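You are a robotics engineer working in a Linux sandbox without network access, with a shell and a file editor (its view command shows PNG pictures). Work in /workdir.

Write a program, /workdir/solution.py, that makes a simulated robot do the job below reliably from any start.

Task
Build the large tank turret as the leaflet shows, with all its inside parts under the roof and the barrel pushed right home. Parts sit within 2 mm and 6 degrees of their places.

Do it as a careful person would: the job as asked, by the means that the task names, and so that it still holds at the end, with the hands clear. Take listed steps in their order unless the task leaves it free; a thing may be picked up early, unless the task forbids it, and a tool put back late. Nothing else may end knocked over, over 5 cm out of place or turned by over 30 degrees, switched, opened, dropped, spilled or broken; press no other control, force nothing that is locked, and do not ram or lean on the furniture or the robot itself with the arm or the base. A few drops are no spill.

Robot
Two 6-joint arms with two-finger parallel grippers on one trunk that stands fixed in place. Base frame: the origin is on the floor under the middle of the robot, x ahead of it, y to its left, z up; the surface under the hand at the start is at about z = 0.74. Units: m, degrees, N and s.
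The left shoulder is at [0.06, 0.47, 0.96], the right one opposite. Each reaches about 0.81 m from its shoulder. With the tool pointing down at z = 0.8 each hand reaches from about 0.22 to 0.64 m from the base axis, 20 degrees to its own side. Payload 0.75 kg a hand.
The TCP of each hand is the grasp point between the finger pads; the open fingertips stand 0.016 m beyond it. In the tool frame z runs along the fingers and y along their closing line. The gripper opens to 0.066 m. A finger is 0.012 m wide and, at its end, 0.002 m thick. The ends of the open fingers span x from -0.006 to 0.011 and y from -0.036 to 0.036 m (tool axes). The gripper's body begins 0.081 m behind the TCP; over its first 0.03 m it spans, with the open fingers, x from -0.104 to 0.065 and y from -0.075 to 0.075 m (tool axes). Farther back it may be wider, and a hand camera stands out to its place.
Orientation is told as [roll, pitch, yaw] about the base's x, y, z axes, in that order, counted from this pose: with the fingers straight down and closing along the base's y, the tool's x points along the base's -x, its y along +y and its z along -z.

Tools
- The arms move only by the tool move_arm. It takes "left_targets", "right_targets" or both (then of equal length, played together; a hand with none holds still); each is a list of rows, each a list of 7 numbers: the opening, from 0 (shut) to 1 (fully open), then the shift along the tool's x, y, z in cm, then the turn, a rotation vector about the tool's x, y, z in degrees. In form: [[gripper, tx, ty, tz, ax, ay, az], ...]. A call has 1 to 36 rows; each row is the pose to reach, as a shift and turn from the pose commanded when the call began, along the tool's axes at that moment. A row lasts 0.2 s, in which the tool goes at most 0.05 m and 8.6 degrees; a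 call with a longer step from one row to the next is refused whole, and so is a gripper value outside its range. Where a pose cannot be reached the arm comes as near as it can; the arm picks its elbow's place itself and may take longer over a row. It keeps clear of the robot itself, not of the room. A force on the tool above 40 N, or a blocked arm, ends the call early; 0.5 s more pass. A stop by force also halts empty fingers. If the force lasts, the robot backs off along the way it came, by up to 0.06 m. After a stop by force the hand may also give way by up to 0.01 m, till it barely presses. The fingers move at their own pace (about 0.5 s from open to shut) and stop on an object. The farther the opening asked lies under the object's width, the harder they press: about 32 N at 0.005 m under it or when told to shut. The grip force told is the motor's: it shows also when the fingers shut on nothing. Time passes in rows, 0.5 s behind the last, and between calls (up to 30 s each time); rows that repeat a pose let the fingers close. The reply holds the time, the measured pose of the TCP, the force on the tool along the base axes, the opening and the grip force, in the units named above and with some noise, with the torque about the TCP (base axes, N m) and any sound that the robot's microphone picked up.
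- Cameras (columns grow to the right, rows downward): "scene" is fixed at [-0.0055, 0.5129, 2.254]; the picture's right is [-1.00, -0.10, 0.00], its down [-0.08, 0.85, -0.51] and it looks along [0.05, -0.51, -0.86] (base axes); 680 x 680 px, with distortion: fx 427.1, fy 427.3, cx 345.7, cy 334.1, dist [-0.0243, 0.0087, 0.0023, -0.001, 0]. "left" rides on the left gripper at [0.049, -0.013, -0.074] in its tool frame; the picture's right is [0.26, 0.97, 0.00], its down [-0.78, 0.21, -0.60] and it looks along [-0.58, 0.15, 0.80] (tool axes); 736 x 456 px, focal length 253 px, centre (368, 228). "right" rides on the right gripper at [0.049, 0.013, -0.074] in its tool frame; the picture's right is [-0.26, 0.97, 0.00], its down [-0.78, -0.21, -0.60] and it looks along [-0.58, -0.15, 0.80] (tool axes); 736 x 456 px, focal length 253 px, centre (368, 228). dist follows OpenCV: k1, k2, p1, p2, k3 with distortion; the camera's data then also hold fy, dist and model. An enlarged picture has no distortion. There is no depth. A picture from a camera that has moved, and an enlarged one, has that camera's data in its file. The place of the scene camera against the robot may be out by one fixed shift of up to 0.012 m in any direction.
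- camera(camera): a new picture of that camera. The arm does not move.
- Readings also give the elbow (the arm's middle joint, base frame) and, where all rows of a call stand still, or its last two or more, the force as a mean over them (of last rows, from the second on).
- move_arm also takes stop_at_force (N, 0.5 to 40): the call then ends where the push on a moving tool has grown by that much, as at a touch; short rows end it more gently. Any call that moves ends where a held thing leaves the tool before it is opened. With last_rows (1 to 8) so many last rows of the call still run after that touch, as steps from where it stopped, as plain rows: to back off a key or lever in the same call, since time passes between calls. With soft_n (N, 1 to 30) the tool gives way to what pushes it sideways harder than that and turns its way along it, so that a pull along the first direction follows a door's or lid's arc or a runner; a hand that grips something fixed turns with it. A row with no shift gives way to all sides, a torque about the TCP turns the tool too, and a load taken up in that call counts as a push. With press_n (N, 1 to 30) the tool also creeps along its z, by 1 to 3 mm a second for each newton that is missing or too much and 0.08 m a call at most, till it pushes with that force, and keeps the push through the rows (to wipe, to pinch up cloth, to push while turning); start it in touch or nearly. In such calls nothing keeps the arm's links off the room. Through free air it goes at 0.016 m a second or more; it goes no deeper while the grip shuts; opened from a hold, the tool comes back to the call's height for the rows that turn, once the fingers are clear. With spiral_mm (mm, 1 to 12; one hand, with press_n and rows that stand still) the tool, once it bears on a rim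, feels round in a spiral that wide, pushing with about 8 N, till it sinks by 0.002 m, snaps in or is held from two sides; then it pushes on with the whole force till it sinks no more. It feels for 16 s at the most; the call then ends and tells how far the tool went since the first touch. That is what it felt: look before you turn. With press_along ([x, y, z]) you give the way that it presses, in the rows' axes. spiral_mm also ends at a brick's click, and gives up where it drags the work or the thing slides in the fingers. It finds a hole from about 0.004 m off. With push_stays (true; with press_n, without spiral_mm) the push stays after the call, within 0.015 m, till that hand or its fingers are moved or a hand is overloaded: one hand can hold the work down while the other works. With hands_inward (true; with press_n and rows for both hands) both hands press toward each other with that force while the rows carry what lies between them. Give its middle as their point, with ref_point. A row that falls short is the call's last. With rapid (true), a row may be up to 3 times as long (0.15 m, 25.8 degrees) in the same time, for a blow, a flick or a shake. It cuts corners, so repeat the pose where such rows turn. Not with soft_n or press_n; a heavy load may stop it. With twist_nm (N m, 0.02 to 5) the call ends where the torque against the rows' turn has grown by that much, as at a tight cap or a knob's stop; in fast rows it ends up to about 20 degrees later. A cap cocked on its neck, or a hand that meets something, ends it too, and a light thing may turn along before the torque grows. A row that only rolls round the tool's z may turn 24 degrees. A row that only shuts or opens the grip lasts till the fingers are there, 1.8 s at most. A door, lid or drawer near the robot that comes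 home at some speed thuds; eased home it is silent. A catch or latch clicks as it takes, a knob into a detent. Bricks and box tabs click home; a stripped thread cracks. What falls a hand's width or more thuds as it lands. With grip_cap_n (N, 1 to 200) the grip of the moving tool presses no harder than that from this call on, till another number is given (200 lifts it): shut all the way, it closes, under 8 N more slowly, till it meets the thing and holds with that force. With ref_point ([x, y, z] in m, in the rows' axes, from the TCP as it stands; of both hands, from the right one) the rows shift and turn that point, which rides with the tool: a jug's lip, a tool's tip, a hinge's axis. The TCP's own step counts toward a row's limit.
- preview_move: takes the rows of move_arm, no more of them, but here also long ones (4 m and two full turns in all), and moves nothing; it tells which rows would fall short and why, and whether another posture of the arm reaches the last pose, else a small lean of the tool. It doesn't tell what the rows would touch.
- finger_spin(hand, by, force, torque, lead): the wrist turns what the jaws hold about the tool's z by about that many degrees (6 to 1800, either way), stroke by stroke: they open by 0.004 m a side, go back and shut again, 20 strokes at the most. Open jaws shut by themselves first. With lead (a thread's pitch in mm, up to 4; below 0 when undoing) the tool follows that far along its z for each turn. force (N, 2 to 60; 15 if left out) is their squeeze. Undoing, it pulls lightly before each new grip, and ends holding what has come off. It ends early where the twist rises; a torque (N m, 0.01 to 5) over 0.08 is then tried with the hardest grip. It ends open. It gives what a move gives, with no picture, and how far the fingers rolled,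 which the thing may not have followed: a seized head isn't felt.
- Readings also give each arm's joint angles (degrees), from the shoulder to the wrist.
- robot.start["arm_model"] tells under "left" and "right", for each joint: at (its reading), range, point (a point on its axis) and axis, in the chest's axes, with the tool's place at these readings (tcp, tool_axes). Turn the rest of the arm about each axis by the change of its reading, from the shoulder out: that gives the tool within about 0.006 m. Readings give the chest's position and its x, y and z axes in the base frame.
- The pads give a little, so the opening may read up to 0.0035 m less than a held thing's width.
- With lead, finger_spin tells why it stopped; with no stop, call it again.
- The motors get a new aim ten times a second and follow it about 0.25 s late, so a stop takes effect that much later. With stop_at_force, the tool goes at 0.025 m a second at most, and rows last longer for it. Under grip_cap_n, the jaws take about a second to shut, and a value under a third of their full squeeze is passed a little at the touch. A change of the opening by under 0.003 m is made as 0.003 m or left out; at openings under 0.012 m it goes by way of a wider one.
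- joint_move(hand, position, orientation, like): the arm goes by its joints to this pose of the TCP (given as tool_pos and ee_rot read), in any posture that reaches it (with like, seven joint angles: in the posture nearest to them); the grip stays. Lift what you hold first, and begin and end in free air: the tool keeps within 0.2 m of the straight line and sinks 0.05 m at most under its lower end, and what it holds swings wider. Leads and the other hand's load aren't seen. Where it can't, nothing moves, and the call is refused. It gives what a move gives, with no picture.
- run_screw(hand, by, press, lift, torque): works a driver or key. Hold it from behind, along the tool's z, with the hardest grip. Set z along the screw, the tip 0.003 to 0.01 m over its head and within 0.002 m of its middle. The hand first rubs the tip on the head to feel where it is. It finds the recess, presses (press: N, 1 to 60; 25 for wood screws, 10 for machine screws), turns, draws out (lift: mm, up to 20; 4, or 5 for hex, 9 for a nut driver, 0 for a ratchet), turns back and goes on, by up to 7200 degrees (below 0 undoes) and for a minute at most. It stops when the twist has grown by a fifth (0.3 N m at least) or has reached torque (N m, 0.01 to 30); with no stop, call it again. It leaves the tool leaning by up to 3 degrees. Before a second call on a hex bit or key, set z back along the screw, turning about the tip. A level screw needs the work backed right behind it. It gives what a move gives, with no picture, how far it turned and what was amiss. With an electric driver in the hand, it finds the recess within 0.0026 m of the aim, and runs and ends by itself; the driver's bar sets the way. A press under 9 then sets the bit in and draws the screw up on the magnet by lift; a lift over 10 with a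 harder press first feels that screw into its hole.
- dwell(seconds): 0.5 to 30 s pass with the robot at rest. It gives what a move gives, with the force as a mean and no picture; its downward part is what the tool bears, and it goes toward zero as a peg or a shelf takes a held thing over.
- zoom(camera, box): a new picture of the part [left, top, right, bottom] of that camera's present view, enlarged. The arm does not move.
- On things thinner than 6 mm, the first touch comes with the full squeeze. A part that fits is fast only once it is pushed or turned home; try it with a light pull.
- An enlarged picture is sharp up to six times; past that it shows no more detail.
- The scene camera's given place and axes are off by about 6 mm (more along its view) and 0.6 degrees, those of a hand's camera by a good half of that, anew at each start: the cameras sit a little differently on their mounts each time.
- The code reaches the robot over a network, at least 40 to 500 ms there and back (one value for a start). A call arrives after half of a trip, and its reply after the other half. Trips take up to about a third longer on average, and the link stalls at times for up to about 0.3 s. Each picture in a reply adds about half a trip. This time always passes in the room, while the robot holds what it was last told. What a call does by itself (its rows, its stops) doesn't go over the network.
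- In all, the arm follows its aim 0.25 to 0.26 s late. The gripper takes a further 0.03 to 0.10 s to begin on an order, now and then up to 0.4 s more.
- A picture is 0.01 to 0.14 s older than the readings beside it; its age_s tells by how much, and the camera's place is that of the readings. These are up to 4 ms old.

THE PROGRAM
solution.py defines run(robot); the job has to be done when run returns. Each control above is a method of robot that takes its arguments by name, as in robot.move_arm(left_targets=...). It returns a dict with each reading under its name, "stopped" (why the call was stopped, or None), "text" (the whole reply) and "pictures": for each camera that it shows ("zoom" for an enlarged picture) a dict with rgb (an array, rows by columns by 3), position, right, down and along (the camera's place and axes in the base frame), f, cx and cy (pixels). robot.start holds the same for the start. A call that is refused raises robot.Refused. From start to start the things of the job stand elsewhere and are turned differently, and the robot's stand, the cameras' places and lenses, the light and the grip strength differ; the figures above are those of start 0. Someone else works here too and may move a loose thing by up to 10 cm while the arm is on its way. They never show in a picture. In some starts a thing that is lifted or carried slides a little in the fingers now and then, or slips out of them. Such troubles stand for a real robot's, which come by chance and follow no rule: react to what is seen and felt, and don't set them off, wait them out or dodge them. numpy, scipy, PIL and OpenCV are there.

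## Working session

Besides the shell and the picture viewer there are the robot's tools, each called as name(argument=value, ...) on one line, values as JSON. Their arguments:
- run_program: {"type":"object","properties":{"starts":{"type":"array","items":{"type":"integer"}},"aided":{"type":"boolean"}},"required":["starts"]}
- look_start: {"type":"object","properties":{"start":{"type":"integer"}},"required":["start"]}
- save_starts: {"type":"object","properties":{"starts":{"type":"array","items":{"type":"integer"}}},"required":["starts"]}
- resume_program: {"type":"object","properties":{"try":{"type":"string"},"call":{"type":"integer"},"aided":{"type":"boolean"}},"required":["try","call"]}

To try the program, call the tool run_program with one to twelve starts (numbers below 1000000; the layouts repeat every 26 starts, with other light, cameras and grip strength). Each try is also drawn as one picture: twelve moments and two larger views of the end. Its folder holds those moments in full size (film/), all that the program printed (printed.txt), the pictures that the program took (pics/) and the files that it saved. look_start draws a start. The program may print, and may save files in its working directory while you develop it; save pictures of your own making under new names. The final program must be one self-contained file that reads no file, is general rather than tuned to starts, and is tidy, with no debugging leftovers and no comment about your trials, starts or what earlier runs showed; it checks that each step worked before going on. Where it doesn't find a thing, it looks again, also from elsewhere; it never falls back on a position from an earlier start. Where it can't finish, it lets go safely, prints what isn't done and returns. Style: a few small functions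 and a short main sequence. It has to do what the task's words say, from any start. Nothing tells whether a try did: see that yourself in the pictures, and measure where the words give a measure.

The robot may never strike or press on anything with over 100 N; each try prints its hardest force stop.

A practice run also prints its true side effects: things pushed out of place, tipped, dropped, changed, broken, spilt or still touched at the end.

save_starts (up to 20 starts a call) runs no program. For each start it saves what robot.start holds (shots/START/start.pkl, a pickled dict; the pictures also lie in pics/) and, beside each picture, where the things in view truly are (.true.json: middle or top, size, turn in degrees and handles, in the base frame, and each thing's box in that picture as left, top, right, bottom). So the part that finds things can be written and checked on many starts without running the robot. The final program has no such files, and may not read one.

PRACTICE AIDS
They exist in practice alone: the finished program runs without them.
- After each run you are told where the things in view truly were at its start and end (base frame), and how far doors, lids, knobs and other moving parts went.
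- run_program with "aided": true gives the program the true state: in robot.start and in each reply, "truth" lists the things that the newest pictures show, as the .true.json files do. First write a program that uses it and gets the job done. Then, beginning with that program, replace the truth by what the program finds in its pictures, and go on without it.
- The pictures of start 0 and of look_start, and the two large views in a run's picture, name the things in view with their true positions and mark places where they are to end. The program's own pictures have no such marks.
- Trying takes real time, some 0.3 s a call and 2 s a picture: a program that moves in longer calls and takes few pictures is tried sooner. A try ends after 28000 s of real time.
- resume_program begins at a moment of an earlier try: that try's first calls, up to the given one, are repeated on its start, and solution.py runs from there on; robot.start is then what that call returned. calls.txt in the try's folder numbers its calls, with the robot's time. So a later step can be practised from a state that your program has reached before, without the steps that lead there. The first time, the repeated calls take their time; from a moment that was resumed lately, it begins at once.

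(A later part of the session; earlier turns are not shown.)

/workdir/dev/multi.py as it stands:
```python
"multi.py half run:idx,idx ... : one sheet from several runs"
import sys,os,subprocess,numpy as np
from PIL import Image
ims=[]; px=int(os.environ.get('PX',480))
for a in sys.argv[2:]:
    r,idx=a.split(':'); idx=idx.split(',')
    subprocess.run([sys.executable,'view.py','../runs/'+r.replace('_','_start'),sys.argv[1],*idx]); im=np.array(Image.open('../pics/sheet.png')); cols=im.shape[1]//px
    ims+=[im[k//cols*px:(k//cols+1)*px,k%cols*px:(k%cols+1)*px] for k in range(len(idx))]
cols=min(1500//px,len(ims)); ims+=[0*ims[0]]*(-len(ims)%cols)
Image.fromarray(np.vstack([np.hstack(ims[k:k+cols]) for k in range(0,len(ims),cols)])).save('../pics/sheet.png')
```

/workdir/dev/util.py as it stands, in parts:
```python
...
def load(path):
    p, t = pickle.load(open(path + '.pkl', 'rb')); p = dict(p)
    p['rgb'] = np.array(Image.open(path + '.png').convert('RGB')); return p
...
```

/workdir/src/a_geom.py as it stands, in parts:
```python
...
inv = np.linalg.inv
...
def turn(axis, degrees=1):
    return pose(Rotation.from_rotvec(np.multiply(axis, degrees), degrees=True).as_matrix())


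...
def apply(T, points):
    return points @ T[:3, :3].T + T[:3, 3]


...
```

run_program(starts=[104,105,106,107,108,109,110,111,112,113,122,126], aided=true)

```text
start 104: the program ran to its end; ended at 2035 s after 879 calls; force stops 0; side effects: none; picture: runs/044_start104/film.png
truly, at the start (base frame, m): model breech middle [0.432, 0.294, 0.766], turned 38.0 degrees; model radio middle [0.469, 0.157, 0.761], turned -105.0 degrees; stowage rack middle [0.399, -0.046, 0.763], turned 83.0 degrees; round turret seat middle [0.592, -0.178, 0.761], turned -22.0 degrees; round turret seat middle [0.443, 0.225, 0.761], turned -149.0 degrees; turret roof middle [0.642, 0.264, 0.76], turned -13.0 degrees; turret cupola middle [0.568, -0.307, 0.759], turned 61.0 degrees; wide cupola hatch middle [0.489, -0.314, 0.758], turned -170.0 degrees; small roof hatch middle [0.6, -0.226, 0.757], turned -170.0 degrees; turret mantlet middle [0.529, -0.148, 0.763], turned -112.0 degrees; model barrel middle [0.423, -0.213, 0.764], turned -90.0 degrees; turret project board middle [0.535, -0.05, 0.752], turned -90.0 degrees; large turret shell middle [0.59, -0.001, 0.773], turned -90.0 degrees
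truly, at the end (base frame, m): turret roof middle [0.443, 0.208, 0.804], turned -120.0 degrees; turret cupola middle [0.468, 0.196, 0.81], turned 120.0 degrees; wide cupola hatch middle [0.468, 0.196, 0.825], turned 170.0 degrees; small roof hatch middle [0.416, 0.216, 0.808], turned 63.0 degrees; turret mantlet middle [0.388, 0.113, 0.775], turned -120.0 degrees; model barrel middle [0.333, 0.018, 0.769], turned -120.0 degrees; large turret shell middle [0.44, 0.204, 0.773], turned -120.0 degrees
the fingers did not close on the radio
the radio is no longer where it was
DROP breech 0.33 [438.8 312.4 809.3]
dropped on purpose
DROP shell 0.3 [545.6  89.6 848.7]
dropped on purpose
DROP roof 0.41 [563.7 238.  842.9]
dropped on purpose
[] 184

start 105: the program ran to its end; ended at 1817 s after 796 calls; force stops 0; side effects: none; picture: runs/044_start105/film.png
truly, at the start (base frame, m): model breech middle [0.287, 0.314, 0.766], turned 128.0 degrees; model radio middle [0.372, 0.21, 0.761], turned 46.0 degrees; stowage rack middle [0.299, 0.017, 0.763], turned 178.0 degrees; round turret seat middle [0.378, 0.394, 0.761], turned 68.0 degrees; round turret seat middle [0.515, -0.096, 0.761], turned 160.0 degrees; turret roof middle [0.522, 0.336, 0.76], turned -17.0 degrees; turret cupola middle [0.457, -0.25, 0.759], turned 149.0 degrees; wide cupola hatch middle [0.427, -0.394, 0.758], turned 14.0 degrees; small roof hatch middle [0.276, -0.35, 0.754], turned 9.0 degrees; turret mantlet middle [0.261, -0.238, 0.755], turned 169.0 degrees; model barrel middle [0.323, -0.163, 0.764], turned -90.0 degrees; turret project board middle [0.435, 0.0, 0.752], turned -90.0 degrees; large turret shell middle [0.49, 0.049, 0.773], turned -90.0 degrees
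truly, at the end (base frame, m): turret roof middle [0.385, 0.225, 0.804], turned -100.0 degrees; turret cupola middle [0.412, 0.222, 0.81], turned 20.0 degrees; wide cupola hatch middle [0.411, 0.222, 0.825], turned 12.0 degrees; small roof hatch middle [0.357, 0.224, 0.808], turned 76.0 degrees; turret mantlet middle [0.365, 0.117, 0.775], turned -100.0 degrees; model barrel middle [0.344, 0.01, 0.768], turned -101.0 degrees; large turret shell middle [0.384, 0.22, 0.773], turned -100.0 degrees; duster middle [0.531, -0.662, 0.756], its own corners [[0.473, -0.726, 0.741], [0.433, -0.654, 0.743], [0.618, -0.643, 0.741], [0.597, -0.731, 0.741]], 27% lying open
DROP shell 0.6 [434.5 150.1 850.1]
dropped on purpose
the seat is no longer where it was
DROP mantlet 1.0 [303.1 -14.9 806.8]
dropped on purpose
DROP roof 0.72 [418.6 235.1 850. ]
dropped on purpose
[] 192

start 106: the program ran to its end; ended at 1839 s after 773 calls; force stops 0; side effects: none; picture: runs/044_start106/film.png
truly, at the start (base frame, m): model breech middle [0.314, 0.316, 0.762], turned 142.0 degrees; model radio middle [0.436, 0.376, 0.761], turned -91.0 degrees; stowage rack middle [0.499, 0.256, 0.763], turned 156.0 degrees; round turret seat middle [0.386, 0.044, 0.761], turned -127.0 degrees; round turret seat middle [0.504, -0.14, 0.761], turned 89.0 degrees; turret roof middle [0.562, 0.389, 0.76], turned 17.0 degrees; turret cupola middle [0.53, -0.233, 0.759], turned 73.0 degrees; wide cupola hatch middle [0.46, -0.294, 0.758], turned 165.0 degrees; small roof hatch middle [0.382, -0.357, 0.755], turned 101.0 degrees; turret mantlet middle [0.556, -0.142, 0.763], turned -130.0 degrees; model barrel middle [0.339, -0.164, 0.754], turned 107.0 degrees; turret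 project board middle [0.485, 0.05, 0.752], turned -90.0 degrees; large turret shell middle [0.54, 0.099, 0.773], turned -90.0 degrees
truly, at the end (base frame, m): turret roof middle [0.397, 0.208, 0.804], turned -110.0 degrees; turret cupola middle [0.423, 0.2, 0.81], turned 130.0 degrees; wide cupola hatch middle [0.422, 0.2, 0.825], turned -98.0 degrees; small roof hatch middle [0.369, 0.212, 0.808], turned -110.0 degrees; turret mantlet middle [0.36, 0.105, 0.775], turned -110.0 degrees; model barrel middle [0.322, 0.003, 0.769], turned -110.0 degrees; large turret shell middle [0.396, 0.204, 0.773], turned -110.0 degrees; duster middle [0.581, -0.612, 0.756], its own corners [[0.523, -0.676, 0.741], [0.483, -0.604, 0.743], [0.667, -0.594, 0.741], [0.647, -0.681, 0.741]], 27% lying open
DROP shell 0.91 [398.6 191.3 847.1]
dropped on purpose
DROP seat 0.29 [407.3  96.2 820.2]
dropped on purpose
DROP roof 0.94 [395.7 202.3 847.7]
dropped on purpose
[] 155

start 107: the program ran to its end; ended at 2345 s after 977 calls; force stops 0; side effects: none; picture: runs/044_start107/film.png
truly, at the start (base frame, m): model breech middle [0.441, 0.353, 0.766], turned -99.0 degrees; model radio middle [0.631, 0.194, 0.761], turned 58.0 degrees; stowage rack middle [0.327, 0.108, 0.761], turned -73.0 degrees; round turret seat middle [0.441, 0.091, 0.761], turned -50.0 degrees; round turret seat middle [0.435, 0.047, 0.761], turned -13.0 degrees; turret roof middle [0.566, 0.35, 0.76], turned -116.0 degrees; turret cupola middle [0.517, -0.288, 0.759], turned 120.0 degrees; wide cupola hatch middle [0.512, -0.358, 0.758], turned 96.0 degrees; small roof hatch middle [0.536, -0.172, 0.757], turned -116.0 degrees; turret mantlet middle [0.577, -0.111,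 0.763], turned 11.0 degrees; model barrel middle [0.349, -0.062, 0.754], turned 72.0 degrees; turret project board middle [0.485, 0.0, 0.752], turned -90.0 degrees; large turret shell middle [0.54, 0.049, 0.773], turned -90.0 degrees
truly, at the end (base frame, m): turret roof middle [0.393, 0.185, 0.804], turned -106.0 degrees; turret cupola middle [0.419, 0.18, 0.81], turned 73.0 degrees; wide cupola hatch middle [0.419, 0.18, 0.825], turned 50.0 degrees; small roof hatch middle [0.365, 0.187, 0.808], turned 74.0 degrees; turret mantlet middle [0.363, 0.08, 0.775], turned -106.0 degrees; model barrel middle [0.332, -0.025, 0.768], turned -107.0 degrees; large turret shell middle [0.392, 0.181, 0.773], turned -106.0 degrees
DROP shell 0.47 [487.  125.2 854.1]
dropped on purpose
DROP radio 0.24 [609.3 226.6 810.9]
dropped on purpose
there seems to be no way to take the radio
the left arm was stopped: out of reach
the left arm was stopped: out of reach
DROP roof 0.44 [492.1 249.3 847.7]
dropped on purpose
[] 177

start 108: the program ran to its end; ended at 1173 s after 532 calls; force stops 0; side effects: none; picture: runs/044_start108/film.png
truly, at the start (base frame, m): model breech middle [0.326, 0.286, 0.766], turned 61.0 degrees; model radio middle [0.276, 0.007, 0.753], turned -91.0 degrees; stowage rack middle [0.504, -0.178, 0.763], turned 132.0 degrees; round turret seat middle [0.292, -0.043, 0.761], turned -179.0 degrees; round turret seat middle [0.388, 0.101, 0.761], turned -139.0 degrees; turret roof middle [0.461, 0.241, 0.76], turned -88.0 degrees; turret cupola middle [0.49, -0.363, 0.759], turned 14.0 degrees; wide cupola hatch middle [0.368, -0.483, 0.75], turned -1.0 degrees; small roof hatch middle [0.286, -0.412, 0.757], turned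 -19.0 degrees; turret mantlet middle [0.369, -0.219, 0.763], turned 0.0 degrees; model barrel middle [0.323, -0.213, 0.764], turned -90.0 degrees; large turret shell middle [0.49, -0.001, 0.773], turned -90.0 degrees; turret project board middle [0.435, -0.05, 0.752], turned -90.0 degrees; turret leaflet middle [0.759, 0.071, 0.873], turned -101.0 degrees
truly, at the end (base frame, m): model breech middle [0.32, 0.313, 0.766], turned 54.0 degrees; stowage rack middle [0.335, 0.194, 0.767], turned -89.0 degrees; round turret seat middle [0.292, -0.043, 0.761], turned -179.0 degrees; turret roof middle [0.461, 0.241, 0.76], turned -88.0 degrees; turret cupola middle [0.49, -0.363, 0.759], turned 14.0 degrees; wide cupola hatch middle [0.368, -0.483, 0.75], turned -1.0 degrees; small roof hatch middle [0.286, -0.412, 0.757], turned -19.0 degrees; turret mantlet middle [0.369, -0.219, 0.763], turned 0.0 degrees; model barrel middle [0.323, -0.213, 0.764], turned -90.0 degrees; large turret shell middle [0.336, 0.136, 0.773], turned -89.0 degrees; turret project board middle [0.435, -0.05, 0.752], turned -90.0 degrees
DROP shell 0.97 [337.3 142.1 849.6]
dropped on purpose
DROP radio 0.85 [365.2  99.3 826.5]
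dropped on purpose
there seems to be no way to take the radio
there seems to be no way to take the radio
there seems to be no way to take the radio
there seems to be no way to take the radio
there seems to be no way to take the radio
there seems to be no way to take the radio
there seems to be no way to take the radio
there seems to be no way to take the radio
giving up
['radio', 'seat', 'seat', 'breech', 'mantlet', 'roof', 'small hatch', 'cupola', 'wide hatch', 'barrel'] 154

start 109: the program ran to its end; ended at 2236 s after 960 calls; force stops 0; side effects: none; picture: runs/044_start109/film.png
truly, at the start (base frame, m): model breech middle [0.352, 0.376, 0.766], turned -109.0 degrees; model radio middle [0.445, 0.271, 0.761], turned 24.0 degrees; stowage rack middle [0.304, 0.187, 0.753], turned 8.0 degrees; round turret seat middle [0.427, 0.499, 0.756], turned 106.0 degrees; round turret seat middle [0.387, 0.098, 0.761], turned 105.0 degrees; turret roof middle [0.554, 0.422, 0.76], turned -118.0 degrees; turret cupola middle [0.51, -0.317, 0.759], turned 172.0 degrees; wide cupola hatch middle [0.527, -0.213, 0.758], turned -158.0 degrees; small roof hatch middle [0.325, -0.229, 0.754], turned 31.0 degrees; turret mantlet middle [0.556, -0.052, 0.763], turned 121.0 degrees; model barrel middle [0.403, -0.143, 0.754], turned -171.0 degrees; turret project board middle [0.485, 0.05, 0.752], turned -90.0 degrees; large turret shell middle [0.54, 0.099, 0.773], turned -90.0 degrees
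truly, at the end (base frame, m): turret roof middle [0.419, 0.227, 0.804], turned -108.0 degrees; turret cupola middle [0.445, 0.22, 0.81], turned -168.0 degrees; wide cupola hatch middle [0.444, 0.22, 0.825], turned -92.0 degrees; small roof hatch middle [0.391, 0.23, 0.808], turned -108.0 degrees; turret mantlet middle [0.385, 0.123, 0.775], turned -108.0 degrees; model barrel middle [0.348, 0.014, 0.766], turned -109.0 degrees; large turret shell middle [0.418, 0.223, 0.773], turned -108.0 degrees; duster middle [0.581, -0.612, 0.756], its own corners [[0.523, -0.676, 0.741], [0.483, -0.604, 0.743], [0.667, -0.594, 0.741], [0.647, -0.681, 0.741]], 27% lying open
DROP shell 0.99 [414.3 208.6 849.4]
dropped on purpose
DROP roof 0.85 [429.7 225.9 844.1]
dropped on purpose
DROP cupola 0.19 [ 506.7 -241.3  808. ]
dropped on purpose
there seems to be no way to take the cupola
[] 179

start 110: the program ran to its end; ended at 1849 s after 766 calls; force stops 0; side effects: none; picture: runs/044_start110/film.png
truly, at the start (base frame, m): model breech middle [0.463, 0.39, 0.766], turned -153.0 degrees; model radio middle [0.436, 0.443, 0.761], turned 178.0 degrees; stowage rack middle [0.67, 0.255, 0.763], turned -68.0 degrees; round turret seat middle [0.369, 0.036, 0.75], turned -74.0 degrees; round turret seat middle [0.609, 0.251, 0.761], turned 153.0 degrees; turret roof middle [0.625, 0.406, 0.76], turned 67.0 degrees; turret cupola middle [0.562, -0.205, 0.759], turned 86.0 degrees; wide cupola hatch middle [0.546, -0.343, 0.758], turned -151.0 degrees; small roof hatch middle [0.448, -0.32, 0.757], turned 149.0 degrees; turret mantlet middle [0.495, -0.042, 0.763], turned -25.0 degrees; model barrel middle [0.423, -0.113, 0.764], turned -90.0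 degrees; turret project board middle [0.535, 0.05, 0.752], turned -90.0 degrees; large turret shell middle [0.59, 0.099, 0.773], turned -90.0 degrees
truly, at the end (base frame, m): turret roof middle [0.453, 0.209, 0.804], turned -119.0 degrees; turret cupola middle [0.478, 0.197, 0.81], turned 121.0 degrees; wide cupola hatch middle [0.477, 0.198, 0.825], turned -72.0 degrees; small roof hatch middle [0.426, 0.217, 0.808], turned -119.0 degrees; turret mantlet middle [0.4, 0.112, 0.775], turned -119.0 degrees; model barrel middle [0.348, 0.016, 0.769], turned -119.0 degrees; large turret shell middle [0.451, 0.204, 0.773], turned -119.0 degrees
DROP shell 0.66 [491.9 169.7 845.9]
dropped on purpose
DROP roof 0.92 [466.1 209.5 842.5]
dropped on purpose
DROP cupola 0.62 [514.6 -63.4 805.3]
dropped on purpose
[] 157

start 111: the program ran to its end; ended at 1488 s after 590 calls; force stops 0; side effects: none; picture: runs/044_start111/film.png
truly, at the start (base frame, m): model breech middle [0.356, 0.299, 0.766], turned 45.0 degrees; model radio middle [0.578, 0.187, 0.761], turned -127.0 degrees; stowage rack middle [0.336, 0.006, 0.763], turned 148.0 degrees; round turret seat middle [0.437, -0.051, 0.761], turned 55.0 degrees; round turret seat middle [0.342, -0.169, 0.761], turned -90.0 degrees; turret roof middle [0.611, 0.361, 0.758], turned 104.0 degrees; turret cupola middle [0.519, -0.26, 0.759], turned 17.0 degrees; wide cupola hatch middle [0.524, -0.358, 0.758], turned 169.0 degrees; small roof hatch middle [0.564, -0.199, 0.757], turned -90.0 degrees; turret mantlet middle [0.544, -0.107, 0.763], turned 152.0 degrees; model barrel middle [0.373, -0.163, 0.764], turned -90.0 degrees; turret project board middle [0.485, 0.0, 0.752], turned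 -90.0 degrees; large turret shell middle [0.54, 0.049, 0.773], turned -90.0 degrees
truly, at the end (base frame, m): model breech middle [0.485, 0.35, 0.766], turned 67.0 degrees; stowage rack middle [0.402, 0.262, 0.767], turned 71.0 degrees; round turret seat middle [0.43, 0.222, 0.765], turned 7.0 degrees; round turret seat middle [0.342, -0.169, 0.761], turned -90.0 degrees; turret roof middle [0.611, 0.361, 0.758], turned 104.0 degrees; turret cupola middle [0.519, -0.26, 0.759], turned 17.0 degrees; wide cupola hatch middle [0.524, -0.358, 0.758], turned 169.0 degrees; model barrel middle [0.373, -0.163, 0.764], turned -90.0 degrees; large turret shell middle [0.383, 0.206, 0.773], turned -109.0 degrees
DROP shell 0.58 [477.  139.7 853.5]
dropped on purpose
DROP seat 0.9 [423.  194.4 825.9]
dropped on purpose
not found: seat
not found: seat
not found: seat
not found: seat
not found: seat
not found: seat
not found: seat
not found: seat
giving up
['seat', 'seat', 'breech', 'mantlet', 'roof', 'small hatch', 'cupola', 'wide hatch', 'barrel'] 213

start 112: the program ran to its end; ended at 1738 s after 824 calls; force stops 0; side effects: none; picture: runs/044_start112/film.png
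truly, at the start (base frame, m): model breech middle [0.42, 0.387, 0.766], turned 140.0 degrees; model radio middle [0.627, 0.181, 0.761], turned -68.0 degrees; stowage rack middle [0.573, -0.143, 0.763], turned -50.0 degrees; round turret seat middle [0.485, -0.161, 0.761], turned 150.0 degrees; round turret seat middle [0.438, 0.185, 0.761], turned -100.0 degrees; turret roof middle [0.563, 0.328, 0.76], turned -173.0 degrees; turret cupola middle [0.508, -0.265, 0.759], turned 101.0 degrees; wide cupola hatch middle [0.491, -0.398, 0.758], turned 167.0 degrees; small roof hatch middle [0.427, -0.054, 0.757], turned -42.0 degrees; turret mantlet middle [0.388, 0.002, 0.763], turned 1.0 degrees; model barrel middle [0.342, -0.089, 0.754], turned 90.0 degrees; duster middle [0.581, -0.662, 0.756], its own corners [[0.523, -0.726, 0.741], [0.483, -0.654, 0.743], [0.667, -0.644, 0.741], [0.647, -0.731, 0.741]], 27% lying open; large turret shell middle [0.54, 0.049, 0.773], turned -90.0 degrees; turret project board middle [0.485, 0.0, 0.752], turned -90.0 degrees; tub middle [0.415, -1.005, 0.765], turned -90.0 degrees
truly, at the end (base frame, m): turret roof middle [0.403, 0.216, 0.804], turned -108.0 degrees; turret cupola middle [0.429, 0.21, 0.81], turned 72.0 degrees; wide cupola hatch middle [0.429, 0.21, 0.825], turned -80.0 degrees; small roof hatch middle [0.375, 0.219, 0.808], turned 72.0 degrees; turret mantlet middle [0.369, 0.112, 0.775], turned -108.0 degrees; model barrel middle [0.334, 0.008, 0.769], turned -109.0 degrees; large turret shell middle [0.402, 0.212, 0.773], turned -108.0 degrees
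DROP shell 0.89 [413.6 188.9 849.4]
dropped on purpose
DROP radio 0.63 [504.6 152.3 807.9]
dropped on purpose
DROP roof 0.9 [408.5 212.7 848.6]
dropped on purpose
[] 166

start 113: the program ran to its end; ended at 1946 s after 794 calls; force stops 0; side effects: none; picture: runs/044_start113/film.png
truly, at the start (base frame, m): model breech middle [0.372, 0.294, 0.766], turned 75.0 degrees; model radio middle [0.375, 0.375, 0.761], turned 5.0 degrees; stowage rack middle [0.317, -0.106, 0.76], turned 101.0 degrees; round turret seat middle [0.436, 0.062, 0.761], turned 61.0 degrees; round turret seat middle [0.41, -0.028, 0.761], turned 85.0 degrees; turret roof middle [0.52, 0.327, 0.76], turned -70.0 degrees; turret cupola middle [0.477, -0.234, 0.759], turned 7.0 degrees; wide cupola hatch middle [0.477, -0.438, 0.75], turned 130.0 degrees; small roof hatch middle [0.419, -0.148, 0.758], turned -99.0 degrees; turret mantlet middle [0.514, -0.173, 0.763], turned -161.0 degrees; model barrel middle [0.373, -0.163, 0.764], turned -90.0 degrees; turret project board middle [0.485, 0.0, 0.752], turned -90.0 degrees; large turret shell middle [0.54, 0.049, 0.773], turned -90.0 degrees
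truly, at the end (base frame, m): turret roof middle [0.402, 0.2, 0.804], turned -111.0 degrees; turret cupola middle [0.429, 0.192, 0.81], turned -112.0 degrees; wide cupola hatch middle [0.429, 0.192, 0.825], turned 79.0 degrees; small roof hatch middle [0.374, 0.205, 0.808], turned 69.0 degrees; turret mantlet middle [0.363, 0.098, 0.775], turned -111.0 degrees; model barrel middle [0.323, -0.005, 0.769], turned -111.0 degrees; large turret shell middle [0.4, 0.196, 0.773], turned -111.0 degrees
DROP shell 0.54 [469.4 141.  851. ]
dropped on purpose
DROP roof 0.79 [409.3 218.3 847.9]
dropped on purpose
DROP barrel 0.85 [340.   46.9 849.4]
dropped on purpose
[] 170

start 122: the program ran to its end; ended at 1682 s after 776 calls; force stops 0; side effects: none; picture: runs/044_start122/film.png
truly, at the start (base frame, m): model breech middle [0.461, 0.392, 0.766], turned -120.0 degrees; model radio middle [0.324, 0.295, 0.758], turned -41.0 degrees; stowage rack middle [0.447, 0.219, 0.763], turned 155.0 degrees; round turret seat middle [0.322, 0.014, 0.753], turned 116.0 degrees; round turret seat middle [0.523, -0.089, 0.761], turned 13.0 degrees; turret roof middle [0.599, 0.311, 0.76], turned 172.0 degrees; turret cupola middle [0.534, -0.29, 0.759], turned -17.0 degrees; wide cupola hatch middle [0.462, -0.345, 0.758], turned -126.0 degrees; small roof hatch middle [0.355, -0.414, 0.75], turned -63.0 degrees; turret mantlet middle [0.423, 0.024, 0.763], turned -64.0 degrees; model barrel middle [0.39, -0.186, 0.754], turned -38.0 degrees; large turret shell middle [0.54, 0.049, 0.773], turned -90.0 degrees; turret project board middle [0.485, 0.0, 0.752], turned -90.0 degrees
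truly, at the end (base frame, m): turret roof middle [0.392, 0.207, 0.804], turned -110.0 degrees; turret cupola middle [0.418, 0.2, 0.81], turned -109.0 degrees; wide cupola hatch middle [0.418, 0.2, 0.825], turned 163.0 degrees; small roof hatch middle [0.365, 0.211, 0.808], turned 70.0 degrees; turret mantlet middle [0.355, 0.103, 0.775], turned -110.0 degrees; model barrel middle [0.317, 0.001, 0.769], turned -110.0 degrees; large turret shell middle [0.391, 0.202, 0.773], turned -110.0 degrees
DROP shell 0.86 [417.7 181.  857.3]
dropped on purpose
DROP roof 0.16 [563.7 270.9 837.6]
dropped on purpose
DROP small hatch 0.79 [410.  -74.3 805.6]
dropped on purpose
the wide hatch is no longer where it was
[] 165

start 126: the program ran to its end; ended at 1553 s after 650 calls; force stops 0; side effects: none; picture: runs/044_start126/film.png
truly, at the start (base frame, m): model breech middle [0.686, 0.232, 0.751], turned 69.0 degrees; model radio middle [0.336, 0.296, 0.761], turned -9.0 degrees; stowage rack middle [0.448, 0.146, 0.763], turned -131.0 degrees; round turret seat middle [0.448, -0.109, 0.761], turned -89.0 degrees; round turret seat middle [0.325, 0.12, 0.753], turned -165.0 degrees; turret roof middle [0.478, 0.329, 0.76], turned 52.0 degrees; turret cupola middle [0.519, -0.362, 0.759], turned 48.0 degrees; wide cupola hatch middle [0.491, -0.272, 0.758], turned -167.0 degrees; small roof hatch middle [0.581, -0.166, 0.757], turned 13.0 degrees; turret mantlet middle [0.499, -0.174, 0.763], turned 37.0 degrees; model barrel middle [0.396, -0.161, 0.754], turned -92.0 degrees; turret project board middle [0.485, -0.05, 0.752], turned -90.0 degrees; large turret shell middle [0.54, -0.001, 0.773], turned -90.0 degrees
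truly, at the end (base frame, m): model breech middle [0.686, 0.255, 0.751], turned 80.0 degrees; stowage rack middle [0.418, 0.2, 0.767], turned -110.0 degrees; turret roof middle [0.478, 0.329, 0.76], turned 52.0 degrees; turret cupola middle [0.519, -0.362, 0.759], turned 48.0 degrees; wide cupola hatch middle [0.491, -0.272, 0.758], turned -167.0 degrees; small roof hatch middle [0.581, -0.166, 0.757], turned 13.0 degrees; turret mantlet middle [0.499, -0.174, 0.763], turned 37.0 degrees; model barrel middle [0.396, -0.161, 0.754], turned -92.0 degrees; large turret shell middle [0.398, 0.144, 0.773], turned -110.0 degrees
the seat is no longer where it was
DROP shell 0.61 [464.   96.1 848. ]
dropped on purpose
the left arm was stopped: stopped in row 9 (left hand): the held thing left the tool; the commanded pose is now the measured one
there seems to be no way to take the breech
there seems to be no way to take the breech
there seems to be no way to take the breech
there seems to be no way to take the breech
there seems to be no way to take the breech
there seems to be no way to take the breech
there seems to be no way to take the breech
there seems to be no way to take the breech
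giving up
['breech', 'mantlet', 'roof', 'small hatch', 'cupola', 'wide hatch', 'barrel'] 177
```

```bash
cd /workdir/dev && python3 judge.py ../runs/044_start* | grep -v "\. \. \. \. \. \. \. \. \. \. \.$" | cut -c1-200; python3 events.py ../runs/044_start109 | grep barrel; python3 - <<'E'
import pickle, numpy as np
np.set_printoptions(legacy='1.25', suppress=True, precision=1, linewidth=220)
L = pickle.load(open('../runs/044_start109/log.pkl', 'rb'))['log']
n = -1; pend = None; on = False
for w, k in L:
    if w == 'part' and k['part'] == 'barrel': on = True
    if w == 'truth': pend = k
    if w == 'picture': n += 1
    if not on: continue
    if w == 'picture': print(n, [(t['name'][-7:], t['centre'], t['yaw'], t['tilt']) for t in pend if any(s in t['name'] for s in ('mantlet', 'barrel'))] if isinstance(pend, list) else '')
    if w == 'sent' and k['side'] == 'right': last = k
    if w == 'shove': print('  ', round(k['back'], 1), round(k['given'], 1), round(k['short'], 1), k['off'], np.array(last['wrench'][:3]), last['command'].round())
    if w == 'check': print(w, (np.linalg.inv(k['was']) @ k['T'])[:3, 3], k['score'], k['drift'])
    if w == 'sight': print(w, (np.linalg.inv(k['was']) @ k['T'])[:3, 3], k['score'])
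    if w == 'watch': print(w, (np.linalg.inv(k['was']) @ k['T'])[:3, 3], k['score'])
E
```

```text
044_start105 . . . . . . . small [0 1 0] y-4 t0 . . .
044_start106 . . . . . . . . . wide [2 -1 0] y-0 t0 .
044_start108 . radio [-15 -72 -6] y86 t90 seat unseen seat unseen breec [-216 -13  -5] y143 t0 mantl [250 27 -12] y89 t16 roof [-98 127 -44] y1 t0 small [546 -32 -51] y70 t0 cupol [509 118 -50] y-17 t
044_start109 . . . . . . . . . wide [2 -1 0] y-0 t0 barre [5 -1 -3] y-0 t0
044_start111 . . seat [-11  9  0] y-0 t180 seat unseen breec [-208  50  -5] y176 t0 mantl [137 254 -12] y-99 t16 roof [-216 165 -46] y-147 t5 small [323 331 -51] y19 t0 cupol [404 253 -50] y6 t0 wide 
044_start126 . . . . breec [-241 233 -20] y-170 t90 mantl [159 204 -12] y147 t16 roof [-196  12 -44] y162 t0 small [228 306 -51] y-57 t0 cupol [441 260 -50] y-22 t0 wide [366 203 -67] y0 t0 barre [72 
  barrel@873: P 19/-0 14/-0 14/1 12/2 11/5 10/8 10/10 8/11 7/14 5/16 2/18 0/18 watch#191[3mm s0.36] check#191[2.7mm 0deg s0.66]
185 [('mantlet', [0.376, 0.109, 0.775], -109.0, 1), (' barrel', [0.403, -0.143, 0.754], -171.0, 1)]
186 [('mantlet', [0.376, 0.109, 0.775], -109.0, 1), (' barrel', [0.401, -0.143, 0.771], -170.0, 0)]
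sight [-0.3  0.1 -0.1] 0.8066298181374159
187 [('mantlet', [0.376, 0.109, 0.775], -109.0, 1), (' barrel', [0.327, -0.035, 0.773], -110.0, 10)]
watch [ 0.1  0.1 -1. ] 0.3754851955818685
188 [('mantlet', [0.376, 0.109, 0.775], -109.0, 1), (' barrel', [0.327, -0.034, 0.773], -110.0, 10)]
watch [ 1.  -0.1  1.1] 0.5141302147941843
sight [-0.4 -0.6  1.4] 0.41444480616760915
189 [('mantlet', [0.376, 0.109, 0.775], -109.0, 1), (' barrel', [0.328, -0.026, 0.77], -110.0, 10)]
watch [-0.6 -0.4 -1.1] 0.3569762017936289
190 [('mantlet', [0.376, 0.109, 0.775], -109.0, 1), (' barrel', [0.328, -0.026, 0.771], -110.0, 10)]
watch [0.5 1.2 1.2] 0.5181919857874793
sight [-0.1  0.5  0.1] 0.3954627122796208
   18.1 -0.3 18.9 [-1.  -0.9 -2.1] [-0.6 -0.2 -0.7] [ 63.  50.  63. -10.  55.  -2.]
   14.1 -0.3 14.3 [-1.  -0.3 -1.7] [ 4.4  7.  -0.1] [ 63.  50.  61. -10.  56.  -3.]
   10.1 0.8 13.6 [-0.3 -2.7 -4.7] [ 6.4 12.6  0.3] [ 63.  51.  59. -10.  57.  -3.]
   6.1 2.4 12.5 [-0.2 -4.  -4.4] [-2.7 -5.3 -1. ] [ 63.  52.  58. -10.  58.  -3.]
   2.1 4.8 11.3 [ 0.2 -4.5 -2.8] [-0.1 -1.   0.7] [ 63.  53.  56. -10.  59.  -3.]
   -1.9 7.5 10.5 [ 0.8 -5.2 -2.8] [ 0.4 -2.3 -0.1] [ 64.  54.  54. -10.  60.  -3.]
   -5.9 9.6 9.5 [ 1.  -6.2 -3.3] [ -5.4 -10.    0.9] [ 64.  55.  52. -10.  61.  -3.]
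   -9.9 10.9 7.7 [ 1.3 -7.3 -3.6] [ 6.9 10.9  1.4] [ 64.  56.  49. -10.  62.  -3.]
   -13.9 13.8 6.5 [ 1.8 -7.3 -3.2] [1.5 0.8 2.7] [64. 58. 47. -9. 63. -4.]
   -17.9 16.2 5.4 [ 1.7 -7.9 -3.6] [ 0.5 -1.7  2.1] [64. 59. 44. -9. 64. -4.]
   -21.9 17.7 2.0 [ 2.8 -7.3 -4.3] [4.1 7.  3. ] [64. 60. 42. -9. 66. -4.]
   -25.9 17.8 0.1 [ 2.4 -9.2 -5. ] [ 7.8 11.   1.7] [64. 62. 39. -9. 67. -4.]
191 [('mantlet', [0.385, 0.123, 0.775], -108.0, 2), (' barrel', [0.348, 0.014, 0.766], -109.0, 16)]
watch [ 1.3  1.7 -2.6] 0.3631352993386562
check [ 0.2 -0.  -0.1] 0.6629082857091295 2.744340425224943
```

```bash
cd /workdir/dev && cat > t_shove2.py <<'E'
from env import *
import glob
rows = []
for f in sorted(glob.glob('../runs/0[345]*_start*/log.pkl')):
    if int(f.split('/')[2][:3]) < int(sys.argv[1]): continue
    try: D = pickle.load(open(f, 'rb')); L = D['log']
    except Exception: continue
    S = []; truth = None; pre = None; force = None
    for w, k in L:
        if w == 'truth': truth = k
        if w == 'picture' and not S: force = k['reply']['right_grasp_force']
        if w == 'shove':
            if not S: pre = truth
            S.append(k)
    if not S: continue
    def rel(t):
        g = lambda s: [x for x in t if s in x['name']]
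        if not (g('mantlet') and g('barrel')): return None
        m, b = g('mantlet')[0], g('barrel')[0]; d = (np.array(b['centre']) - m['centre']) * 1000
        return apply(turn(Z, -m['yaw']), d).round(1)
    jam = max([k['short'] for k in S if k['given'] > 2], default=-9)
    rows.append((jam, f.split('/')[2], force, 'pre', rel(pre), 'end', rel(truth), 'z', [int(round(k['off'][2])) for k in S], 'given', round(S[-1]['given']), 'short', round(S[-1]['short'], 1)))
for r in sorted(rows, key=lambda r: -r[0])[:int(sys.argv[2])]: print(round(r[0], 1), *r[1:])
E
python3 t_shove2.py 35 36; PX=700 python3 multi.py 60 044_109:190,191
```

```text
25.0 035_start47 32.8 pre [141.1  -1.8   0. ] end [108.8   1.7  -7. ] z [-1, -4, -5, -6, -2, -4, -4, -6, -2, -4, -5, -7, 2, 1, 1, 2, 1, 3, 2, -1, -2, -2] given 9 short -0.4
24.8 035_start32 31.0 pre [139.8  -0.1  -1. ] end [108.8  -0.3  -6. ] z [-1, -4, -5, -6, 0, 0, 1, 0, 0, 1, -1, -1, -2, -2] given 12 short 0.8
24.3 037_start56 32.5 pre [141.4   1.5   1. ] end [109.2  -0.7  -7. ] z [-6, -8, -7, 0, 1, 1, 1, 2, 2, -2, -2, -2] given 1 short -0.4
23.0 043_start102 19.8 pre [139.    0.6  -2. ] end [109.9  -0.3  -7. ] z [-6, -7, -9, -8, 2, 2, 1, 4, 5, 1, -2, -3, -2] given 9 short 0.7
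12.5 044_start109 21.2 pre [143.3  -1.4  -4. ] end [115.1  -1.5  -9. ] z [-2, -2, -5, -4, -3, -3, -3, -4, -3, -4, -4, -5] given 18 short 0.1
10.5 043_start96 19.4 pre [141.5  -0.3  -3. ] end [109.1  -0.5 -11. ] z [1, 0, 1, 0, -1, 0, -1, 0, -2, -2, -1, -1, 0, -5, -7, -7, -7, -5, -6, -7, -8, 2, 2, 3, 4, 0, 0, 0, -5, -7, -6, -7] given 10 short -2.2
8.5 035_start48 32.0 pre [140.5   0.   -1. ] end [109.4   0.5  -6. ] z [-1, 0, -3, -1, -3, -3, -3, -3, -3, -3] given 10 short -0.3
6.2 037_start51 20.5 pre [139.   -0.6   0. ] end [109.  -0.  -7.] z [-2, 1, -1, -2, -2, -3, -3, -4, -4, -3, -4, -4] given 10 short -1.7
4.2 036_start43 25.0 pre [140.5   0.   -1. ] end [110.4   0.8  -6. ] z [0, 0, -1, 0, 0, -1, -2, -1, -1] given 10 short 0.7
3.9 039_start75 33.1 pre [140.1  -1.5  -3. ] end [109.7  -1.1  -6. ] z [1, 1, 0, -1, 0, 0, 0, -1, -1, -1] given 11 short 0.0
3.7 037_start50 28.9 pre [139.1   0.2   0. ] end [109.7   0.   -7. ] z [-4, -1, -1, -3, -2, -2, -3, -2, -3] given 8 short -1.2
3.2 040_start92 33.0 pre [139.3  -0.1  -1. ] end [108.8  -0.8  -6. ] z [-1, -1, -1, -2, -1, -2, -2, -2, -2, -3, -3] given 14 short -1.6
3.0 039_start80 20.8 pre [138.2   2.7  -2. ] end [108.8   1.1  -6. ] z [0, -1, 0, 0, -1, -1, -1, -2, -2, -2] given 12 short -0.9
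2.5 039_start74 22.0 pre [140.2   0.3  -1. ] end [110.1  -1.4  -6. ] z [0, -1, -1, -1, -1, -1, -2, -2, -2, -2] given 11 short -0.5
2.4 037_start55 28.8 pre [140.7  -0.2  -2. ] end [109.7  -1.1  -7. ] z [1, -1, 3, 0, 0, 0, -1, 0, -1, -1, -2] given 13 short -1.2
1.7 043_start93 19.3 pre [140.9   1.1  -4. ] end [109.1  -0.2  -6. ] z [0, 0, 0, 0, 0, -1, -1, -1, 0] given 11 short -0.1
1.0 037_start57 32.8 pre [138.9  -1.6  -2. ] end [109.8  -0.5  -7. ] z [2, 2, 1, 0, 1, 2, -1, -1, 0] given 11 short 0.4
1.0 044_start105 18.9 pre [139.1  -2.3   0. ] end [109.   -2.1  -7. ] z [0, 0, 0, 0, 1, 1, -1, -2, -3, -3, -4, -5] given 12 short -5.4
1.0 038_start69 32.6 pre [140.7  -0.2  -4. ] end [109.4  -1.5  -7. ] z [0, 0, 0, 1, 1, 1, 1, -2, -3, -4] given 11 short 0.8
0.9 037_start54 24.9 pre [140.2   0.3  -1. ] end [109.6  -0.8  -6. ] z [0, 0, 1, 0, 1, -1, -2, -3, -2] given 9 short 0.9
0.7 035_start33 32.4 pre [140.2   0.3  -1. ] end [109.8  -0.5  -7. ] z [0, 1, 0, 1, 0, 1, 0, -1, -1, -2] given 11 short 0.3
0.6 038_start65 23.9 pre [139.3  -0.8  -2. ] end [109.5  -0.9  -6. ] z [0, -1, 0, -1, -1, -1, -2, -1, -2] given 8 short -0.0
0.6 040_start88 31.7 pre [141.9  -0.8  -4. ] end [109.3   0.1  -6. ] z [-1, -1, -1, -1, -1, -2, -2, -1, -2, -2] given 8 short -1.4
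0.5 038_start61 32.9 pre [138.   -1.9  -1. ] end [109.8  -0.5  -6. ] z [1, 1, 1, 1, 1, 2, 1, -2, -2] given 10 short 0.3
0.3 039_start81 29.0 pre [139.1   0.1  -2. ] end [109.6  -0.8  -6. ] z [1, 0, 0, 2, 1, 1, -2, -2, -2] given 10 short 0.3
0.2 044_start110 19.8 pre [141.   -0.7  -1. ] end [109.2   1.1  -6. ] z [0, -1, -1, -1, 0, -2, -2, -3, -3] given 10 short -0.1
0.2 038_start64 33.0 pre [140.5   0.2   1. ] end [109.7   0.2  -6. ] z [1, 0, 1, 1, 1, 2, -2, -3, -3] given 9 short -0.2
0.2 035_start30 24.2 pre [141.  -1.  -3.] end [109.  -1.  -6.] z [-1, -1, 0, 0, 1, 0, -1, -1, -1, -2] given 6 short 0.2
0.2 038_start60 32.8 pre [140.2   0.3  -1. ] end [108.6  -1.1  -6. ] z [0, 1, 1, 0, 0, -1, -1, -2, -1] given 10 short -0.1
0.1 036_start42 32.9 pre [139.3  -0.2   0. ] end [109.1  -1.   -6. ] z [0, 0, 0, 0, 2, 1, -2, -2, -3] given 12 short -0.2
0.1 039_start79 33.4 pre [140.9  -1.    0. ] end [109.5  -0.9  -6. ] z [0, 0, 0, 0, 1, 1, -1, -1, -2] given 7 short -0.5
0.1 043_start95 20.1 pre [139.2   0.6  -3. ] end [109.4  -1.5  -7. ] z [0, 0, 0, 0, 1, 2, 0, -2, -2] given 9 short -0.0
0.0 038_start67 24.1 pre [139.8   1.4   0. ] end [109.3  -1.3  -6. ] z [2, 2, 2, 0, 1, 1, -2, -2, -2] given 11 short -0.6
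0.0 044_start107 20.9 pre [140.1  -0.   -2. ] end [109.5  -0.9  -7. ] z [0, 1, 0, -1, 0, 0, -1, -2, -2, -3] given 12 short -0.4
0.0 038_start63 33.4 pre [140.5   0.   -2. ] end [109.1  -0.5  -6. ] z [-1, 1, -1, 1, 1, 1, 1, -3, -3, -3] given 12 short -0.5
0.0 040_start83 33.2 pre [140.5   0.   -3. ] end [109.1  -0.5  -7. ] z [0, 0, 1, -2, 1, 0, 0, -3, -3] given 9 short -0.1
```

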